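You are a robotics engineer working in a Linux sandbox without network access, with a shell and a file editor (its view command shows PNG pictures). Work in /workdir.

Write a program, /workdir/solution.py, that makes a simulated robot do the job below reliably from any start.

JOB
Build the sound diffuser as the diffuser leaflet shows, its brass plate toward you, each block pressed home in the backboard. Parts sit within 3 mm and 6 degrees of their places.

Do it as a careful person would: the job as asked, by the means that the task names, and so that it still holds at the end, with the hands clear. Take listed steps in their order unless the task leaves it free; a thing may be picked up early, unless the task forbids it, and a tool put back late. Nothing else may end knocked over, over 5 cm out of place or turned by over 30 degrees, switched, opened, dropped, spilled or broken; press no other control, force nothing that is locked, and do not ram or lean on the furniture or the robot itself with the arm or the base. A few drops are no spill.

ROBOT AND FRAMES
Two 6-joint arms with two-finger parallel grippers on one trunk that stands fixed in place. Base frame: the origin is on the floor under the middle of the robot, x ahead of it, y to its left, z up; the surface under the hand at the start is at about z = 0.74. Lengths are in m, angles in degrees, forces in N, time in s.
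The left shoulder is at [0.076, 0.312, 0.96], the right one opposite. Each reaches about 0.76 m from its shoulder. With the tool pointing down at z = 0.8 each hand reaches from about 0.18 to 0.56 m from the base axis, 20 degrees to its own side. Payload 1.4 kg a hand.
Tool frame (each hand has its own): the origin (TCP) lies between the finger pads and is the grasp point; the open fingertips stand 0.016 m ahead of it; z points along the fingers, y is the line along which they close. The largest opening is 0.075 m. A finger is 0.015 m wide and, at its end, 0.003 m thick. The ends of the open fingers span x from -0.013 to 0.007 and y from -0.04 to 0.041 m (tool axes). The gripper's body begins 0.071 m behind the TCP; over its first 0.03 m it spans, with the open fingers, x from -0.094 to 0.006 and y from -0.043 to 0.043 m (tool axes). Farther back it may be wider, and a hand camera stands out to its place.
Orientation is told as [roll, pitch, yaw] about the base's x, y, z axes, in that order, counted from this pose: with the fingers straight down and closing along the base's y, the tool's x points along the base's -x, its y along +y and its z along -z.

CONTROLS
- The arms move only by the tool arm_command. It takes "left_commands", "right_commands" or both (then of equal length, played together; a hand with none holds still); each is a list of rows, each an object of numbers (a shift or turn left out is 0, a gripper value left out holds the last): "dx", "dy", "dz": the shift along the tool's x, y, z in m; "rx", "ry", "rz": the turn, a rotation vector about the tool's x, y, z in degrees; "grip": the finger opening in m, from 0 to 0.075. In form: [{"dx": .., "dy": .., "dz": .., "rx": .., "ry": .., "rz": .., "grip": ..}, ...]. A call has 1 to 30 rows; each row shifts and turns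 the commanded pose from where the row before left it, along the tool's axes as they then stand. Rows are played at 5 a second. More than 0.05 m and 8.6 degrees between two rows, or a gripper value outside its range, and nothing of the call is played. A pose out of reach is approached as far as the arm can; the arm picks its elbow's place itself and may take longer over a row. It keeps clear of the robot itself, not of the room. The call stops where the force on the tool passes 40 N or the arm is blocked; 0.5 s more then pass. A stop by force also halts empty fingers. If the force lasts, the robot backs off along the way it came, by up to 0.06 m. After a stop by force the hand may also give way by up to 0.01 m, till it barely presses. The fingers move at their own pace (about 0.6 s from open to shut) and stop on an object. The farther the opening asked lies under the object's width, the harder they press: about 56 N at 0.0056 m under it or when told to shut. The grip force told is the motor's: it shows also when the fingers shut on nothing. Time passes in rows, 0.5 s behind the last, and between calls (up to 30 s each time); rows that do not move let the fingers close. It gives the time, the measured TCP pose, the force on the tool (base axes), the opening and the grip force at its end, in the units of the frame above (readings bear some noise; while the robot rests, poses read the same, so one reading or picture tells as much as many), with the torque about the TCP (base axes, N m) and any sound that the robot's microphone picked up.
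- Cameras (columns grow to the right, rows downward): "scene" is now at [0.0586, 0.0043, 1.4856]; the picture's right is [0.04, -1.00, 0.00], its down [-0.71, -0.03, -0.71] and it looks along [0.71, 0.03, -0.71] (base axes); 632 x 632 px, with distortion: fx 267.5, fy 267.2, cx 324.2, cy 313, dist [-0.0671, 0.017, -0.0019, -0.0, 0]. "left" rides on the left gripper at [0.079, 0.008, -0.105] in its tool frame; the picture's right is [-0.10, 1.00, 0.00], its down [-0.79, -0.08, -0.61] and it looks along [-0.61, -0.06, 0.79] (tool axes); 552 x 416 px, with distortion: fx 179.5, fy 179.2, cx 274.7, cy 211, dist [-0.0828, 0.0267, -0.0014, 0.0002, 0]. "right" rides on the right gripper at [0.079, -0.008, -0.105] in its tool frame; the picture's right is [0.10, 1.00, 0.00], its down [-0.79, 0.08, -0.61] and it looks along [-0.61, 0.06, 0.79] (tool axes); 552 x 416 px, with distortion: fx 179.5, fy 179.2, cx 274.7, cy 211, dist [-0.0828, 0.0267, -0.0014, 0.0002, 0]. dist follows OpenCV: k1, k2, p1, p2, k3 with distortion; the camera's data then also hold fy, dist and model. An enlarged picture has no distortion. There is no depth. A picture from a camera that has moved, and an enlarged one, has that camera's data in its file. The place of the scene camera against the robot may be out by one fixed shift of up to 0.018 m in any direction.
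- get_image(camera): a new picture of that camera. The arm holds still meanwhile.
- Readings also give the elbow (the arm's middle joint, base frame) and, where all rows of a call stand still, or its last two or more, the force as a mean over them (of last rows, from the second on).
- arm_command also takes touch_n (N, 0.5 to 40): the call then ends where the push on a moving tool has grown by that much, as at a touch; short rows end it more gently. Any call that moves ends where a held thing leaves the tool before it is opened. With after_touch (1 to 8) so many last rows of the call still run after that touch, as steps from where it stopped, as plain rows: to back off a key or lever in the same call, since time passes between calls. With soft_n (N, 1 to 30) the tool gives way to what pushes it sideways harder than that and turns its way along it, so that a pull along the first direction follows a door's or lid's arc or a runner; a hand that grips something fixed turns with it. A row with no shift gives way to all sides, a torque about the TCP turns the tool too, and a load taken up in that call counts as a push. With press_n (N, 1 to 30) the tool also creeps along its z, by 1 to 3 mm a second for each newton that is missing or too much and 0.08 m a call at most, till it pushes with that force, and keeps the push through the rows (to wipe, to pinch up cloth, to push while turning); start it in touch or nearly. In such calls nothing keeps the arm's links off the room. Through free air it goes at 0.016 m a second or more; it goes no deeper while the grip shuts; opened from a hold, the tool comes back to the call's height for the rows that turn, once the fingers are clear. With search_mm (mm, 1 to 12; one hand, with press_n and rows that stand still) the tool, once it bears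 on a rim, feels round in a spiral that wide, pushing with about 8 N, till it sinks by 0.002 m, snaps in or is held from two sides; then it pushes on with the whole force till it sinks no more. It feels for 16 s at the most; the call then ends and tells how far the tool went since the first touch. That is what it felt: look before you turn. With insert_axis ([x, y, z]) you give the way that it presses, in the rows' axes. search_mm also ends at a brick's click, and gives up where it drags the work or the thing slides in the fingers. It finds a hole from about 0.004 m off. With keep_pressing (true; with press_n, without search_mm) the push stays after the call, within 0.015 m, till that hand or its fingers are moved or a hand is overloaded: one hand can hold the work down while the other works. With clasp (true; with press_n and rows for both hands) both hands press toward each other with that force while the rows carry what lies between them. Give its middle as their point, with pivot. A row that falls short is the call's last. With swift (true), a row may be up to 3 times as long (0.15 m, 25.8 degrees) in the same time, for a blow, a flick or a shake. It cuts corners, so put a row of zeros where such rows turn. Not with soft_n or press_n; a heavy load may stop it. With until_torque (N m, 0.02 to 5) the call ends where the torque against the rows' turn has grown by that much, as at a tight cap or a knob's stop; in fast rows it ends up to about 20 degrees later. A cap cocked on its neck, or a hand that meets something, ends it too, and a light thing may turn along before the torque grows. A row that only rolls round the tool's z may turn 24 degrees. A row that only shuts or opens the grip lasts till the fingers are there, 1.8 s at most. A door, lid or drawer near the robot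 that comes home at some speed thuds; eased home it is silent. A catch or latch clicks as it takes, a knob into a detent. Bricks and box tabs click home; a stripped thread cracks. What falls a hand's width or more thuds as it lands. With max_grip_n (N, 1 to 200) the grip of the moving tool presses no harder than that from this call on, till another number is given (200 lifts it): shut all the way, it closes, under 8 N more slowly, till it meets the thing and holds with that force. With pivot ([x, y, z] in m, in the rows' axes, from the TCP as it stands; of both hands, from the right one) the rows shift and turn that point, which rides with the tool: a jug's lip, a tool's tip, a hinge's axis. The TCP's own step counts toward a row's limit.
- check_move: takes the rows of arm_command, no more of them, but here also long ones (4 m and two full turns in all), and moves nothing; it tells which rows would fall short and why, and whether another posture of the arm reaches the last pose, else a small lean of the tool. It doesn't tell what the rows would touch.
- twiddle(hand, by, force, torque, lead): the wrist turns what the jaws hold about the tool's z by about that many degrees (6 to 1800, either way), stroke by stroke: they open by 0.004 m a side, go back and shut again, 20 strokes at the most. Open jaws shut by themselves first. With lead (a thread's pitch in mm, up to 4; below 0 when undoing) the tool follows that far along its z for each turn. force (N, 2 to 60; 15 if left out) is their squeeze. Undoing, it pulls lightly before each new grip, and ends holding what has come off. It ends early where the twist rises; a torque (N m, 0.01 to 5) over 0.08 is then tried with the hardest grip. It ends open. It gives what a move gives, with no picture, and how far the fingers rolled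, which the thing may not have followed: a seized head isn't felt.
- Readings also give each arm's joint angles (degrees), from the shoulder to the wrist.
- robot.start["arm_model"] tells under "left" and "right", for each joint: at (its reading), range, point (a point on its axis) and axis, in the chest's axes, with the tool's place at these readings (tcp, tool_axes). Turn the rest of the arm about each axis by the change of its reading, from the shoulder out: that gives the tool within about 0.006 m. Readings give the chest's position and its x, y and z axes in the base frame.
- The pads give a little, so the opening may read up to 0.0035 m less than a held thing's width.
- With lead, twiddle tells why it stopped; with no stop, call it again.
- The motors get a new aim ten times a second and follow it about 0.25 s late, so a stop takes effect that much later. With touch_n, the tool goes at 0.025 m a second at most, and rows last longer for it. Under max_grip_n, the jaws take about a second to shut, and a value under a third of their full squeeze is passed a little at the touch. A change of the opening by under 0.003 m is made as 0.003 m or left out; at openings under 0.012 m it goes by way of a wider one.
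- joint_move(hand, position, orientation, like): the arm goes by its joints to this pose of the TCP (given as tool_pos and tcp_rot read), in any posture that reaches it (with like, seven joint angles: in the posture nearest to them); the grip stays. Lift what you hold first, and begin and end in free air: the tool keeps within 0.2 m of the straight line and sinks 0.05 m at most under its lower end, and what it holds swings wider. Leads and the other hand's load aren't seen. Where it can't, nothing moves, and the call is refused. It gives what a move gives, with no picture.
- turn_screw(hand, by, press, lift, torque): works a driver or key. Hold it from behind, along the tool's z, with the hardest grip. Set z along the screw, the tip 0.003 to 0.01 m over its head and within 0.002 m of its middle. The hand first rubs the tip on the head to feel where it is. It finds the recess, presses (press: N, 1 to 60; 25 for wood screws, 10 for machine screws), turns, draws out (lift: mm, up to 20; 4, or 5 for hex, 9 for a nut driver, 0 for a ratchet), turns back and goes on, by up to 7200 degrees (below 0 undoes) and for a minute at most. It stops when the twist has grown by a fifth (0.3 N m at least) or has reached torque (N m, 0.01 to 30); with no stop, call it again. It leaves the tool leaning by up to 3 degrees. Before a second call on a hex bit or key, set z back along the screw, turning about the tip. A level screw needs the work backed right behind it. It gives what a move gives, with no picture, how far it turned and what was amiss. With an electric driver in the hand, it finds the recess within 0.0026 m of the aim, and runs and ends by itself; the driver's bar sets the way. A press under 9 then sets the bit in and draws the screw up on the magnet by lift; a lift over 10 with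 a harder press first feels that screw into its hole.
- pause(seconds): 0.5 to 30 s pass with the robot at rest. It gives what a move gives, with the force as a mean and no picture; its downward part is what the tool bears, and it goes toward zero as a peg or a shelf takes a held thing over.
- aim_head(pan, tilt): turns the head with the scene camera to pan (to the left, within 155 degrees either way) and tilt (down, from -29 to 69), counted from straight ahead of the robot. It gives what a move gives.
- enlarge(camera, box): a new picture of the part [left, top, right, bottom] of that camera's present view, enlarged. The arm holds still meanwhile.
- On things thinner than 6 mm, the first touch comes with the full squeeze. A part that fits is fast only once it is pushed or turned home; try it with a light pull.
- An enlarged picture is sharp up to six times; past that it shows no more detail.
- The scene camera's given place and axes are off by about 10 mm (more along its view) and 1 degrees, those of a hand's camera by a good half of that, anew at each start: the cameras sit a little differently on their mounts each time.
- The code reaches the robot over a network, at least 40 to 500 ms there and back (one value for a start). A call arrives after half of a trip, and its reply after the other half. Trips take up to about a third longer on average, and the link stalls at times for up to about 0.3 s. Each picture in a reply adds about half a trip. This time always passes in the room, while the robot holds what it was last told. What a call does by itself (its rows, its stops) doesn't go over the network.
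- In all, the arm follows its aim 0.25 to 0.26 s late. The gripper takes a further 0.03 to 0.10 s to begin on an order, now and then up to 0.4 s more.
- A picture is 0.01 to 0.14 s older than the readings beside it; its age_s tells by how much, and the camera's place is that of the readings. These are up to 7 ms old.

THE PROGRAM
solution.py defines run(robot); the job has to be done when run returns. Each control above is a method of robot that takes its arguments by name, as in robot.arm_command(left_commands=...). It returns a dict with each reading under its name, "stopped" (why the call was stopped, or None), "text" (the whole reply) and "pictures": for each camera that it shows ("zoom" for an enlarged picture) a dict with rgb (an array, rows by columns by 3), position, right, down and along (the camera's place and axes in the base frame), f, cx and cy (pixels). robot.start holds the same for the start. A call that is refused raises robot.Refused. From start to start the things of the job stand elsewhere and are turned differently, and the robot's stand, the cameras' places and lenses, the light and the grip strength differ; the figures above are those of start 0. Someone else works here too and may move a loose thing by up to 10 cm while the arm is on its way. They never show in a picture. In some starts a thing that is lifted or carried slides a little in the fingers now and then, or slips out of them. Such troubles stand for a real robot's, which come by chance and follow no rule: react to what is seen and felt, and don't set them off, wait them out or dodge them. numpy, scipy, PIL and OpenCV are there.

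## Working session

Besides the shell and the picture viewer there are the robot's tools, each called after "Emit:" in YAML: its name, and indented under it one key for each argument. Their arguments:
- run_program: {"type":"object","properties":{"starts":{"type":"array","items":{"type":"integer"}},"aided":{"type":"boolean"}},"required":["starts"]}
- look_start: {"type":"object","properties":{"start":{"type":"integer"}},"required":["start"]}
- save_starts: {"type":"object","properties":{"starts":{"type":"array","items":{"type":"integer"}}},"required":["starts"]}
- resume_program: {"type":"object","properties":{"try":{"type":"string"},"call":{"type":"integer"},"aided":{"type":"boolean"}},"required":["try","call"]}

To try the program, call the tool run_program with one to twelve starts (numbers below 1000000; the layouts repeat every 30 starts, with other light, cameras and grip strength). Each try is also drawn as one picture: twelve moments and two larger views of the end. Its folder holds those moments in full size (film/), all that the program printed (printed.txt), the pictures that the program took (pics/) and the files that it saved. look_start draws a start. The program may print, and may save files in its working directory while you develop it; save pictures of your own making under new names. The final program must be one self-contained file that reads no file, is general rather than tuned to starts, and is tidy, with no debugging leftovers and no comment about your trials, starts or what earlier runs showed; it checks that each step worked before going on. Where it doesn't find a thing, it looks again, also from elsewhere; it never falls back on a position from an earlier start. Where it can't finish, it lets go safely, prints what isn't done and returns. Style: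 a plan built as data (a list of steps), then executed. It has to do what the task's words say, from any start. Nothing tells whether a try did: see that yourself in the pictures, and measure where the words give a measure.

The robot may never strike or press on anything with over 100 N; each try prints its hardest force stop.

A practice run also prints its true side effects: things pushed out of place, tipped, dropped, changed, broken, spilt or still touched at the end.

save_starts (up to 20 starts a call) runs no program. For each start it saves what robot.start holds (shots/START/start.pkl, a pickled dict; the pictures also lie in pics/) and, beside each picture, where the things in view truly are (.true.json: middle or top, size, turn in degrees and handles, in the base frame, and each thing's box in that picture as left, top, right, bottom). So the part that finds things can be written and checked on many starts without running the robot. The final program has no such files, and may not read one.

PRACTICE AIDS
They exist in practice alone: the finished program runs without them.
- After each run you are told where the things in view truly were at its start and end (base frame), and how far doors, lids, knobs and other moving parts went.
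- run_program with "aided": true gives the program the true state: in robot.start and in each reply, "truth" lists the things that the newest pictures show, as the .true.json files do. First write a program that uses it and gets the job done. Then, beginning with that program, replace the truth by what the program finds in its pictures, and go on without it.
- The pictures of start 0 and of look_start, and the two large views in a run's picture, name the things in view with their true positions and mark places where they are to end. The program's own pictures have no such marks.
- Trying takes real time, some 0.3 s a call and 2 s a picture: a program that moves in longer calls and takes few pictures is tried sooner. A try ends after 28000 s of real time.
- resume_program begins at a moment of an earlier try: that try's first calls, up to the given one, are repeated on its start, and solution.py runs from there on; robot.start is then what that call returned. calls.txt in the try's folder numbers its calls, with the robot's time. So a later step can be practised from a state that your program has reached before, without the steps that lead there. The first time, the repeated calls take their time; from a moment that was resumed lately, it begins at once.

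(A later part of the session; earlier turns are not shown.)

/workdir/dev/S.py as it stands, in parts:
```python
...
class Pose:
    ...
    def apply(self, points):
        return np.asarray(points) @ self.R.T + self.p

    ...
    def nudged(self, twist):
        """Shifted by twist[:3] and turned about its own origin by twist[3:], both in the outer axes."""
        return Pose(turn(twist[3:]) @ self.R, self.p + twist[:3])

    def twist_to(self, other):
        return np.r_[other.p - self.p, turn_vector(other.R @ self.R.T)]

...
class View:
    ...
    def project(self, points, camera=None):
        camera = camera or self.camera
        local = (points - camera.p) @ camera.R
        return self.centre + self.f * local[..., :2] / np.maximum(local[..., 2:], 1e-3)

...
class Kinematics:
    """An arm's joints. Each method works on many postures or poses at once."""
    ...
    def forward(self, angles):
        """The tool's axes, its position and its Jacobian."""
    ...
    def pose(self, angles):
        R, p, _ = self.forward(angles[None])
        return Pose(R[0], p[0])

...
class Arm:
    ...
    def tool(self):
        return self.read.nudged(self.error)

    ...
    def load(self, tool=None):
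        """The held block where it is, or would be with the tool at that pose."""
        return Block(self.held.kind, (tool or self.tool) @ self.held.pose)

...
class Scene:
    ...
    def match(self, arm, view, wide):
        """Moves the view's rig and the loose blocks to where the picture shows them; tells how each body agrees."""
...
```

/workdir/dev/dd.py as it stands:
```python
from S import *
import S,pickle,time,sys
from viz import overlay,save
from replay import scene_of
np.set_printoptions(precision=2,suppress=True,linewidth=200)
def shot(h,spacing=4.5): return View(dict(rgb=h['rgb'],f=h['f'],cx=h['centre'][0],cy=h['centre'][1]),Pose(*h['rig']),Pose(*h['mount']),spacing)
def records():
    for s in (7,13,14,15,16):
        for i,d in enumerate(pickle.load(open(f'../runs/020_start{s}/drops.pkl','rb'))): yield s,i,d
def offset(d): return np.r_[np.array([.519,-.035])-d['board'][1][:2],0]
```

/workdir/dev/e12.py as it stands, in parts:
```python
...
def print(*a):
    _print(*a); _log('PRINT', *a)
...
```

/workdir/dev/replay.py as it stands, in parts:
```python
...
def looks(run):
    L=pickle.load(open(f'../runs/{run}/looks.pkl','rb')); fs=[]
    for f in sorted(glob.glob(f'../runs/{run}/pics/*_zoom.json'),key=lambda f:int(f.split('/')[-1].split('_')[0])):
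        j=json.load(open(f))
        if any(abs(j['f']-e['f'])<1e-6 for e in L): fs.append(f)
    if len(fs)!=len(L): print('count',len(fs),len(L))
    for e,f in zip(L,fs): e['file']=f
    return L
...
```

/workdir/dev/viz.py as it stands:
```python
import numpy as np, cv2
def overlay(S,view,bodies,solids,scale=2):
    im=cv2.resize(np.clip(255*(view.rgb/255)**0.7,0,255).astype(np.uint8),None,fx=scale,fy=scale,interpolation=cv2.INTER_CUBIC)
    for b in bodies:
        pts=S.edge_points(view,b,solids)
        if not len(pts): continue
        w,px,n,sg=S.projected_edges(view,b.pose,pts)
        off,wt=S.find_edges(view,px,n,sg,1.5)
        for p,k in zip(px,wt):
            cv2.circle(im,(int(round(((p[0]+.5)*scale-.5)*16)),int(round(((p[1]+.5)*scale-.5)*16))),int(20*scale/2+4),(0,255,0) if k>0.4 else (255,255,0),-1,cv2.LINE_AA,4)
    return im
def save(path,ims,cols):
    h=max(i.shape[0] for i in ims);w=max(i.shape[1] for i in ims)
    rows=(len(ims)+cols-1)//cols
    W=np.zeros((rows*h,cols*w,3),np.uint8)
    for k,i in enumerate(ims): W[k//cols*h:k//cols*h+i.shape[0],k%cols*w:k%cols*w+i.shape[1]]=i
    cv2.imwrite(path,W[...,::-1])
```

View /workdir/pics/m.png

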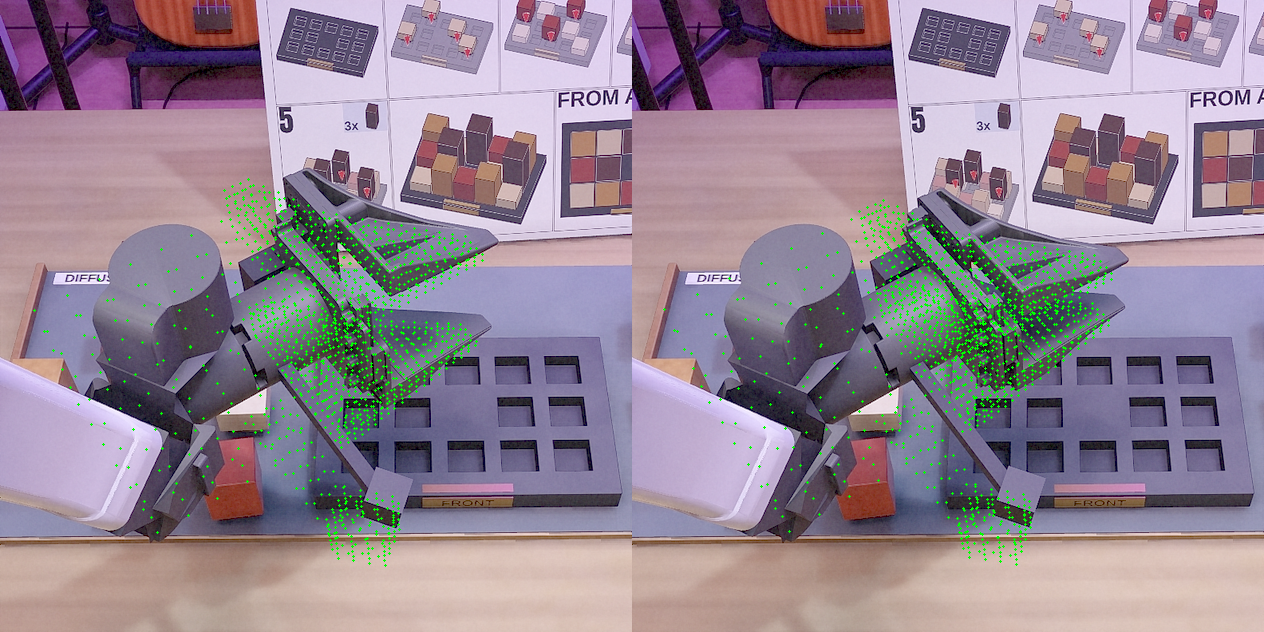

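```bash
cd /workdir/dev
cat > k1.py <<'EOF'
from S import *
import pickle,re,glob,sys
np.set_printoptions(precision=1,suppress=True,linewidth=200)
U=np.r_[[1e3]*3,[57.3]*3]
def data(run):
    P={d['n']:d for d in pickle.load(open(f'../runs/{run}/looks.pkl','rb'))}
    st=pickle.load(open('../shots/0/start.pkl','rb')); K={h:Kinematics(st['arm_model'][h],np.array(st['chest position'])) for h in ('left','right')}
    M={m['n']:m for m in pickle.load(open(f'../runs/{run}/moves.pkl','rb'))}
    out={'left':[],'right':[]}
    for l in open(f'../runs/{run}/log.txt'):
        m=re.match(r'\[ *(\d+).*?look (\w+) .*? sup ([\d.]+) n (\d+) err \[(.*?)\] \[(.*?)\]',l)
        if not m or int(m[4])==0: continue
        n=int(m[1]); d=P[n]; e=np.r_[np.array(m[5].split(),float),np.array(m[6].split(),float)]/U
        mv=M.get(n-1)
        if mv is None or mv.get('free') is False: continue
        read=Pose(*d['read']); q=mv['after']; J=K[m[2]].forward(q[None])[2][0]
        out[m[2]].append(dict(n=n,read=read,q=q,J=J,e=e,prior=d['error'],held=d['held'] and d['held'][0],count=int(m[4]),way=np.sign(mv['after']-mv['before'])))
    return out
if __name__=='__main__':
  for run in ('022_start18','022_start4','022_start0','022_start13','021_start7','021_start9'):
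    D=data(run)
    for h,S_ in D.items():
        A=np.vstack([np.c_[s['J'],np.eye(6)]/np.r_[[.002]*3,[.008]*3][:,None] for s in S_]); b=np.concatenate([s['e']/np.r_[[.002]*3,[.008]*3] for s in S_])
        sig=np.r_[np.radians([1,2,2,4,4,4]),[.01]*3,np.radians([.1,.1,1])]
        x=np.linalg.solve(A.T@A+np.diag(1/sig**2),A.T@b)
        res=np.array([s['e']-np.c_[s['J'],np.eye(6)]@x for s in S_])*U
        raw=np.array([s['e'] for s in S_])*U
        print(run,h,len(S_),'dq',np.degrees(x[:6]),'base',x[6:]*U,'| res',res.std(0),'raw',raw.std(0))
EOF
export OMP_NUM_THREADS=1 OPENBLAS_NUM_THREADS=1; python3 k1.py
```

```text
022_start18 left 13 dq [-0.4  0.7 -0.2  6.9  0.8  0.1] base [11.7 -9.6  1.  -0.  -0.  -0.3] | res [1.  2.2 1.3 0.2 0.3 0.3] raw [4.3 5.7 5.  1.3 1.2 0.3]
022_start18 right 14 dq [-0.4 -0.5  0.4  0.9 -0.1 -2.7] base [-6.6 -4.7 -1.1 -0.  -0.   0.3] | res [1.9 2.2 0.9 0.2 0.4 0.5] raw [2.4 2.  1.5 1.1 0.6 0.5]
022_start4 left 15 dq [-0.9  0.4  1.5  4.7 -1.  -2.9] base [19.3 -3.8  3.8  0.  -0.1  0.4] | res [1.1 2.1 1.8 0.2 0.2 0.3] raw [4.5 9.3 5.  2.  0.6 0.3]
022_start4 right 6 dq [-0.2  1.1 -0.6 -0.1 -0.7 -5. ] base [-1.2 -0.6  3.7  0.  -0.1  0.2] | res [0.9 1.6 0.8 0.4 0.1 0.1] raw [1.2 1.9 2.5 0.9 0.1 0.2]
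022_start0 left 38 dq [-0.3  1.2 -0.6  2.5 -0.3  1.6] base [ 1.1  5.   4.1  0.  -0.1  0.1] | res [1.2 1.5 1.3 0.2 0.2 0.3] raw [1.4 2.5 2.7 0.8 0.2 0.4]
022_start0 right 40 dq [0.1 0.4 0.  1.  1.  2. ] base [-3.8  2.9  3.1  0.  -0.1 -0.1] | res [1.  1.2 0.9 0.2 0.1 0.2] raw [1.4 1.6 1.4 0.4 0.3 0.3]
022_start13 left 40 dq [ 1.3  0.9 -0.4  2.5  1.2  0.1] base [ 0.1 11.8  2.3 -0.  -0.1 -0.2] | res [1.3 1.4 1.2 0.2 0.2 0.2] raw [1.8 2.8 2.5 0.6 0.5 0.2]
022_start13 right 39 dq [ 0.1  0.  -0.6 -2.3  4.8  1.9] base [-31.4  16.2   0.1  -0.   -0.1  -0.5] | res [0.7 1.1 1.  0.2 0.2 0.2] raw [2.2 3.3 1.1 0.7 0.8 0.4]
021_start7 left 45 dq [ 1.   0.4 -0.4 -3.   2.3 -3.1] base [  9.6 -13.    1.8   0.   -0.2  -0.1] | res [1.1 1.4 1.1 0.3 0.2 0.3] raw [2.7 2.4 1.5 0.5 0.3 0.5]
021_start7 right 45 dq [ 0.1  0.3 -0.7 -2.1  2.6  2.7] base [ 9.7 -8.3  1.5  0.  -0.1  0.3] | res [0.8 1.2 0.6 0.1 0.2 0.2] raw [1.1 2.8 0.8 0.6 0.5 0.3]
021_start9 left 54 dq [ 1.   0.8 -0.8  2.7  2.2  0.8] base [16.6  2.5  1.9  0.1  0.   0.3] | res [1.1 1.2 0.8 0.1 0.2 0.2] raw [1.3 1.9 1.5 0.4 0.4 0.3]
021_start9 right 39 dq [-0.9  0.1  0.4 -0.4 -1.2 -1.7] base [ 4.   4.3  2.2 -0.  -0.1 -0.3] | res [0.8 1.3 1.1 0.2 0.2 0.2] raw [1.4 1.6 1.3 0.3 0.3 0.2]
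```

```bash
cd /workdir/dev; cat > k2.py <<'EOF'
from k1 import *
import copy
st=pickle.load(open('../shots/0/start.pkl','rb'))
def test(sig,noise,verbose=False,q=0.0):
    old=[];new=[]
    for run in ('022_start18','022_start4','022_start0','022_start13','021_start7','021_start9','021_start14','021_start17'):
      for h,S_ in DD[run].items():
        K=Kinematics(st['arm_model'][h],np.array(st['chest position']))
        x=np.zeros(12);P=np.diag(sig**2); last=None
        for s in S_:
            seen=K.pose(s['q']).nudged(s['e'])
            R,p,J=K.forward((s['q']+x[:6])[None]); inn=Pose(R[0],p[0]).nudged(x[6:]).twist_to(seen)
            if last is not None and np.abs(s['q']-last).max()>np.radians(12):
                old.append((s['e']-s['prior'])*U); new.append(inn*U)
                if verbose and run in ('022_start18','022_start4'): print(run,h,s['n'],'old',old[-1],'new',new[-1])
            last=s['q']
            H=np.c_[J[0],np.eye(6)]; G=P@H.T@np.linalg.inv(H@P@H.T+np.diag(noise**2)); x=x+G@inn; P=P-G@H@P+np.diag((q*sig)**2)
    return np.sqrt(np.mean(np.square(old),0)),np.sqrt(np.mean(np.square(new),0)),np.abs(old).max(0),np.abs(new).max(0)
DD={r:data(r) for r in ('022_start18','022_start4','022_start0','022_start13','021_start7','021_start9','021_start14','021_start17')}
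noise=np.r_[[.002]*3,np.radians([.4]*3)]
sig=np.r_[np.radians([.8,.8,.8,3,2.5,2.5]),[.012,.01,.003],np.radians([.1,.1,.4])]
print(*test(sig,noise,True))
for q in (0.01,0.03,0.06): print(q,*test(sig,noise,q=q))
EOF
export OMP_NUM_THREADS=1 OPENBLAS_NUM_THREADS=1; python3 k2.py
```

```text
022_start18 left 20 old [ -1.5  -0.6 -16.7  -1.6   1.7  -0.5] new [-0.6  4.3 -4.6 -0.2  1.2 -0.6]
022_start18 left 22 old [ 0.5 -1.2 -0.6  0.3 -0.4  0.5] new [ 0.9 -0.1 -1.5  0.2  0.2  0.2]
022_start18 left 27 old [ 3.7  6.8  0.1  2.2 -2.   0.3] new [-0.4  0.4 -0.8  0.4 -0.8  0.2]
022_start18 left 44 old [ 0.4 -4.6 -4.1  0.5 -0.2  0.1] new [-1.1 -3.8 -3.   0.1  0.3 -0.3]
022_start18 left 46 old [ 0.4 -0.9  2.7 -0.1 -0.5  0.2] new [ 1.1 -4.5 -0.   0.1 -0.3 -0. ]
022_start18 left 57 old [-2.4 -0.2  4.2  0.2 -0.5  0.3] new [-1.5 -1.   0.7  0.1 -0.1  0.1]
022_start18 left 61 old [ 0.3 -0.4  1.  -0.1  0.1 -0.3] new [-1.  -3.3  0.9 -0.   0.1 -0.2]
022_start18 left 66 old [12.6 11.3  5.   2.8 -3.1 -0.9] new [ 0.7  2.  -0.5  0.2 -0.2 -0.7]
022_start18 right 76 old [ 0.6 -3.4 -0.4 -0.6 -0.3 -0.5] new [ 0.4 -2.2 -0.7 -0.5 -0.4 -0.4]
022_start18 right 78 old [-0.  -0.5 -0.3 -0.1  0.1 -0.1] new [-0.1 -1.8 -0.8 -0.4 -0.1 -0.3]
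022_start18 right 93 old [ 2.2  1.9  1.8  2.  -1.5 -0. ] new [ 2.1 -0.9 -0.9  0.3 -0.8  0.4]
022_start18 right 137 old [-1.7  1.3 -4.7 -2.7  1.1 -0.5] new [-2.6  2.  -2.  -0.2  0.7 -0.3]
022_start18 right 147 old [-3.9  4.1  0.  -0.3 -0.  -0.8] new [-3.6  5.1  0.8  0.2 -0.1 -0.8]
022_start18 right 149 old [-1.  -1.5 -0.5  0.1  0.3 -0.7] new [-4.8  2.8  0.6  0.4  0.2 -1.5]
022_start4 left 21 old [ -2.1  -4.  -16.3  -0.1   0.3  -0. ] new [-2.3  1.3 -3.9  0.4  0.2 -0.1]
022_start4 left 23 old [-0.4 -2.3  0.6  0.1 -0.2  0.1] new [-0.3 -1.7 -1.7  0.3 -0.2  0. ]
022_start4 left 28 old [ 6.2 11.  -6.1  2.4 -0.8  0.1] new [ 1.5  3.5 -3.4  0.5 -0.1 -0.1]
022_start4 left 39 old [-0.7 -6.5 -3.9 -1.2  0.8 -0.8] new [ 1.2 -3.2 -2.6 -0.1  0.4 -0.8]
022_start4 left 41 old [-0.  -0.3  3.1  0.2 -0.5  0.3] new [ 2.1 -2.8  1.1  0.1 -0.2 -0.4]
022_start4 left 46 old [ 5.5  2.4 -1.4  1.2 -0.5 -0.5] new [ 1.3  1.7 -2.7  0.4  0.1 -0.4]
022_start4 left 60 old [-1.9 -0.5  6.6 -0.5  0.   0.5] new [-0.  -1.9  0.1  0.1 -0.1  0.4]
022_start4 left 94 old [-1.7 -2.3 -1.  -1.   0.4  0.7] new [-0.7 -1.1  0.9 -0.2  0.1  0.5]
022_start4 left 103 old [ -0.3 -20.5  -1.7  -4.   -1.    0.1] new [ 0.1 -1.9 -2.1  0.2 -0.6  0.2]
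022_start4 right 69 old [-0.  -1.3 -2.2 -1.4  0.2 -0.3] new [-0.2 -1.9 -1.7  0.   0.1  0.1]
022_start4 right 71 old [ 0.1  1.1  0.1 -0.  -0.   0.2] new [-0.1  0.2 -0.7  0.   0.2  0.2]
022_start4 right 76 old [-0.8 -4.  -4.5 -1.5  0.1 -0.2] new [ 1.4 -3.3 -4.3 -0.8 -0.1 -0. ]
[1.8 2.6 2.4 0.6 0.5 0.3] [1.2 1.6 1.4 0.2 0.3 0.3] [12.6 20.5 16.7  4.   3.1  1.5] [4.8 6.4 4.6 0.8 1.2 1.5]
0.01 [1.8 2.6 2.4 0.6 0.5 0.3] [1.2 1.6 1.4 0.2 0.3 0.3] [12.6 20.5 16.7  4.   3.1  1.5] [4.7 6.4 4.6 0.8 1.2 1.4]
0.03 [1.8 2.6 2.4 0.6 0.5 0.3] [1.2 1.7 1.4 0.2 0.3 0.3] [12.6 20.5 16.7  4.   3.1  1.5] [4.4 6.4 4.6 0.8 1.2 1.3]
0.06 [1.8 2.6 2.4 0.6 0.5 0.3] [1.2 1.8 1.4 0.3 0.3 0.3] [12.6 20.5 16.7  4.   3.1  1.5] [4.4 6.4 4.6 0.8 1.2 1.2]
```

```bash
cd /workdir/dev; cat > k3.py <<'EOF'
from dd import *
from scipy.optimize import least_squares
h=pickle.load(open('../runs/023_start18/side.pkl','rb'))[0]
v=shot(h); tool=Pose(*h['tool']); print(tool.R, h['gap'])
g=h['gap']/2
# tips and camera cube, by eye
P=np.array([[0.0,g+.001,.017],[0.0,-g-.001,.017],[0.083,0.008,-0.112]])
px=np.array([[497,240],[490,320],[388,497]])
if tool.R[2,1]<0: P[:2]=P[[1,0]]
f=lambda x: np.r_[(v.project(tool.nudged(x).apply(P))-px).ravel(), x/np.r_[[.01]*3,[.03]*3]]
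x=least_squares(f,np.zeros(6)).x; print(x*1e3,f(x)); T=tool.nudged(x)
s=np.sign(tool.R[2,1])
sc=3; im=cv2.resize(np.clip(255*(v.rgb/255)**0.45,0,255).astype(np.uint8),None,fx=sc,fy=sc,interpolation=cv2.INTER_CUBIC)
def line(pts,c):
    q=((v.project(T.apply(np.array(pts)))+.5)*sc).astype(np.int32); cv2.polylines(im,[q],False,c,1,cv2.LINE_AA)
F=np.array([[0.017, -0.011, 0, 0.007, 0.005], [-0.025, -0.04, 0, 0.008, 0.016],[-0.043, -0.066, 0, 0.008, 0.02],
                       [-0.052, -0.096, 0, 0.008, 0.026], [-0.083, -0.096, 0, 0.008, 0.028]])
for side,c in ((s,(0,255,0)),(-s,(0,255,255))):
    for k,cc in ((2,c),(4,(255,255,0))):
        line([[r[1],side*(g-.001+r[k]),r[0]] for r in F]+[[r[3],side*(g-.001+r[k]),r[0]] for r in F[::-1]],cc)
cv2.imwrite('../pics/m.png',im[130*sc:440*sc,220*sc:530*sc,::-1])
EOF
python3 k3.py
```

```text
[[-0.82 -0.01  0.57]
 [-0.57 -0.   -0.82]
 [ 0.01 -1.   -0.  ]] 0.075
[ 19.29 -14.15 -11.4   -2.19 -23.33 -23.47] [ 0.13 -0.77 -0.21  0.51 -0.03  0.34  1.93 -1.42 -1.14 -0.07 -0.78 -0.78]
```

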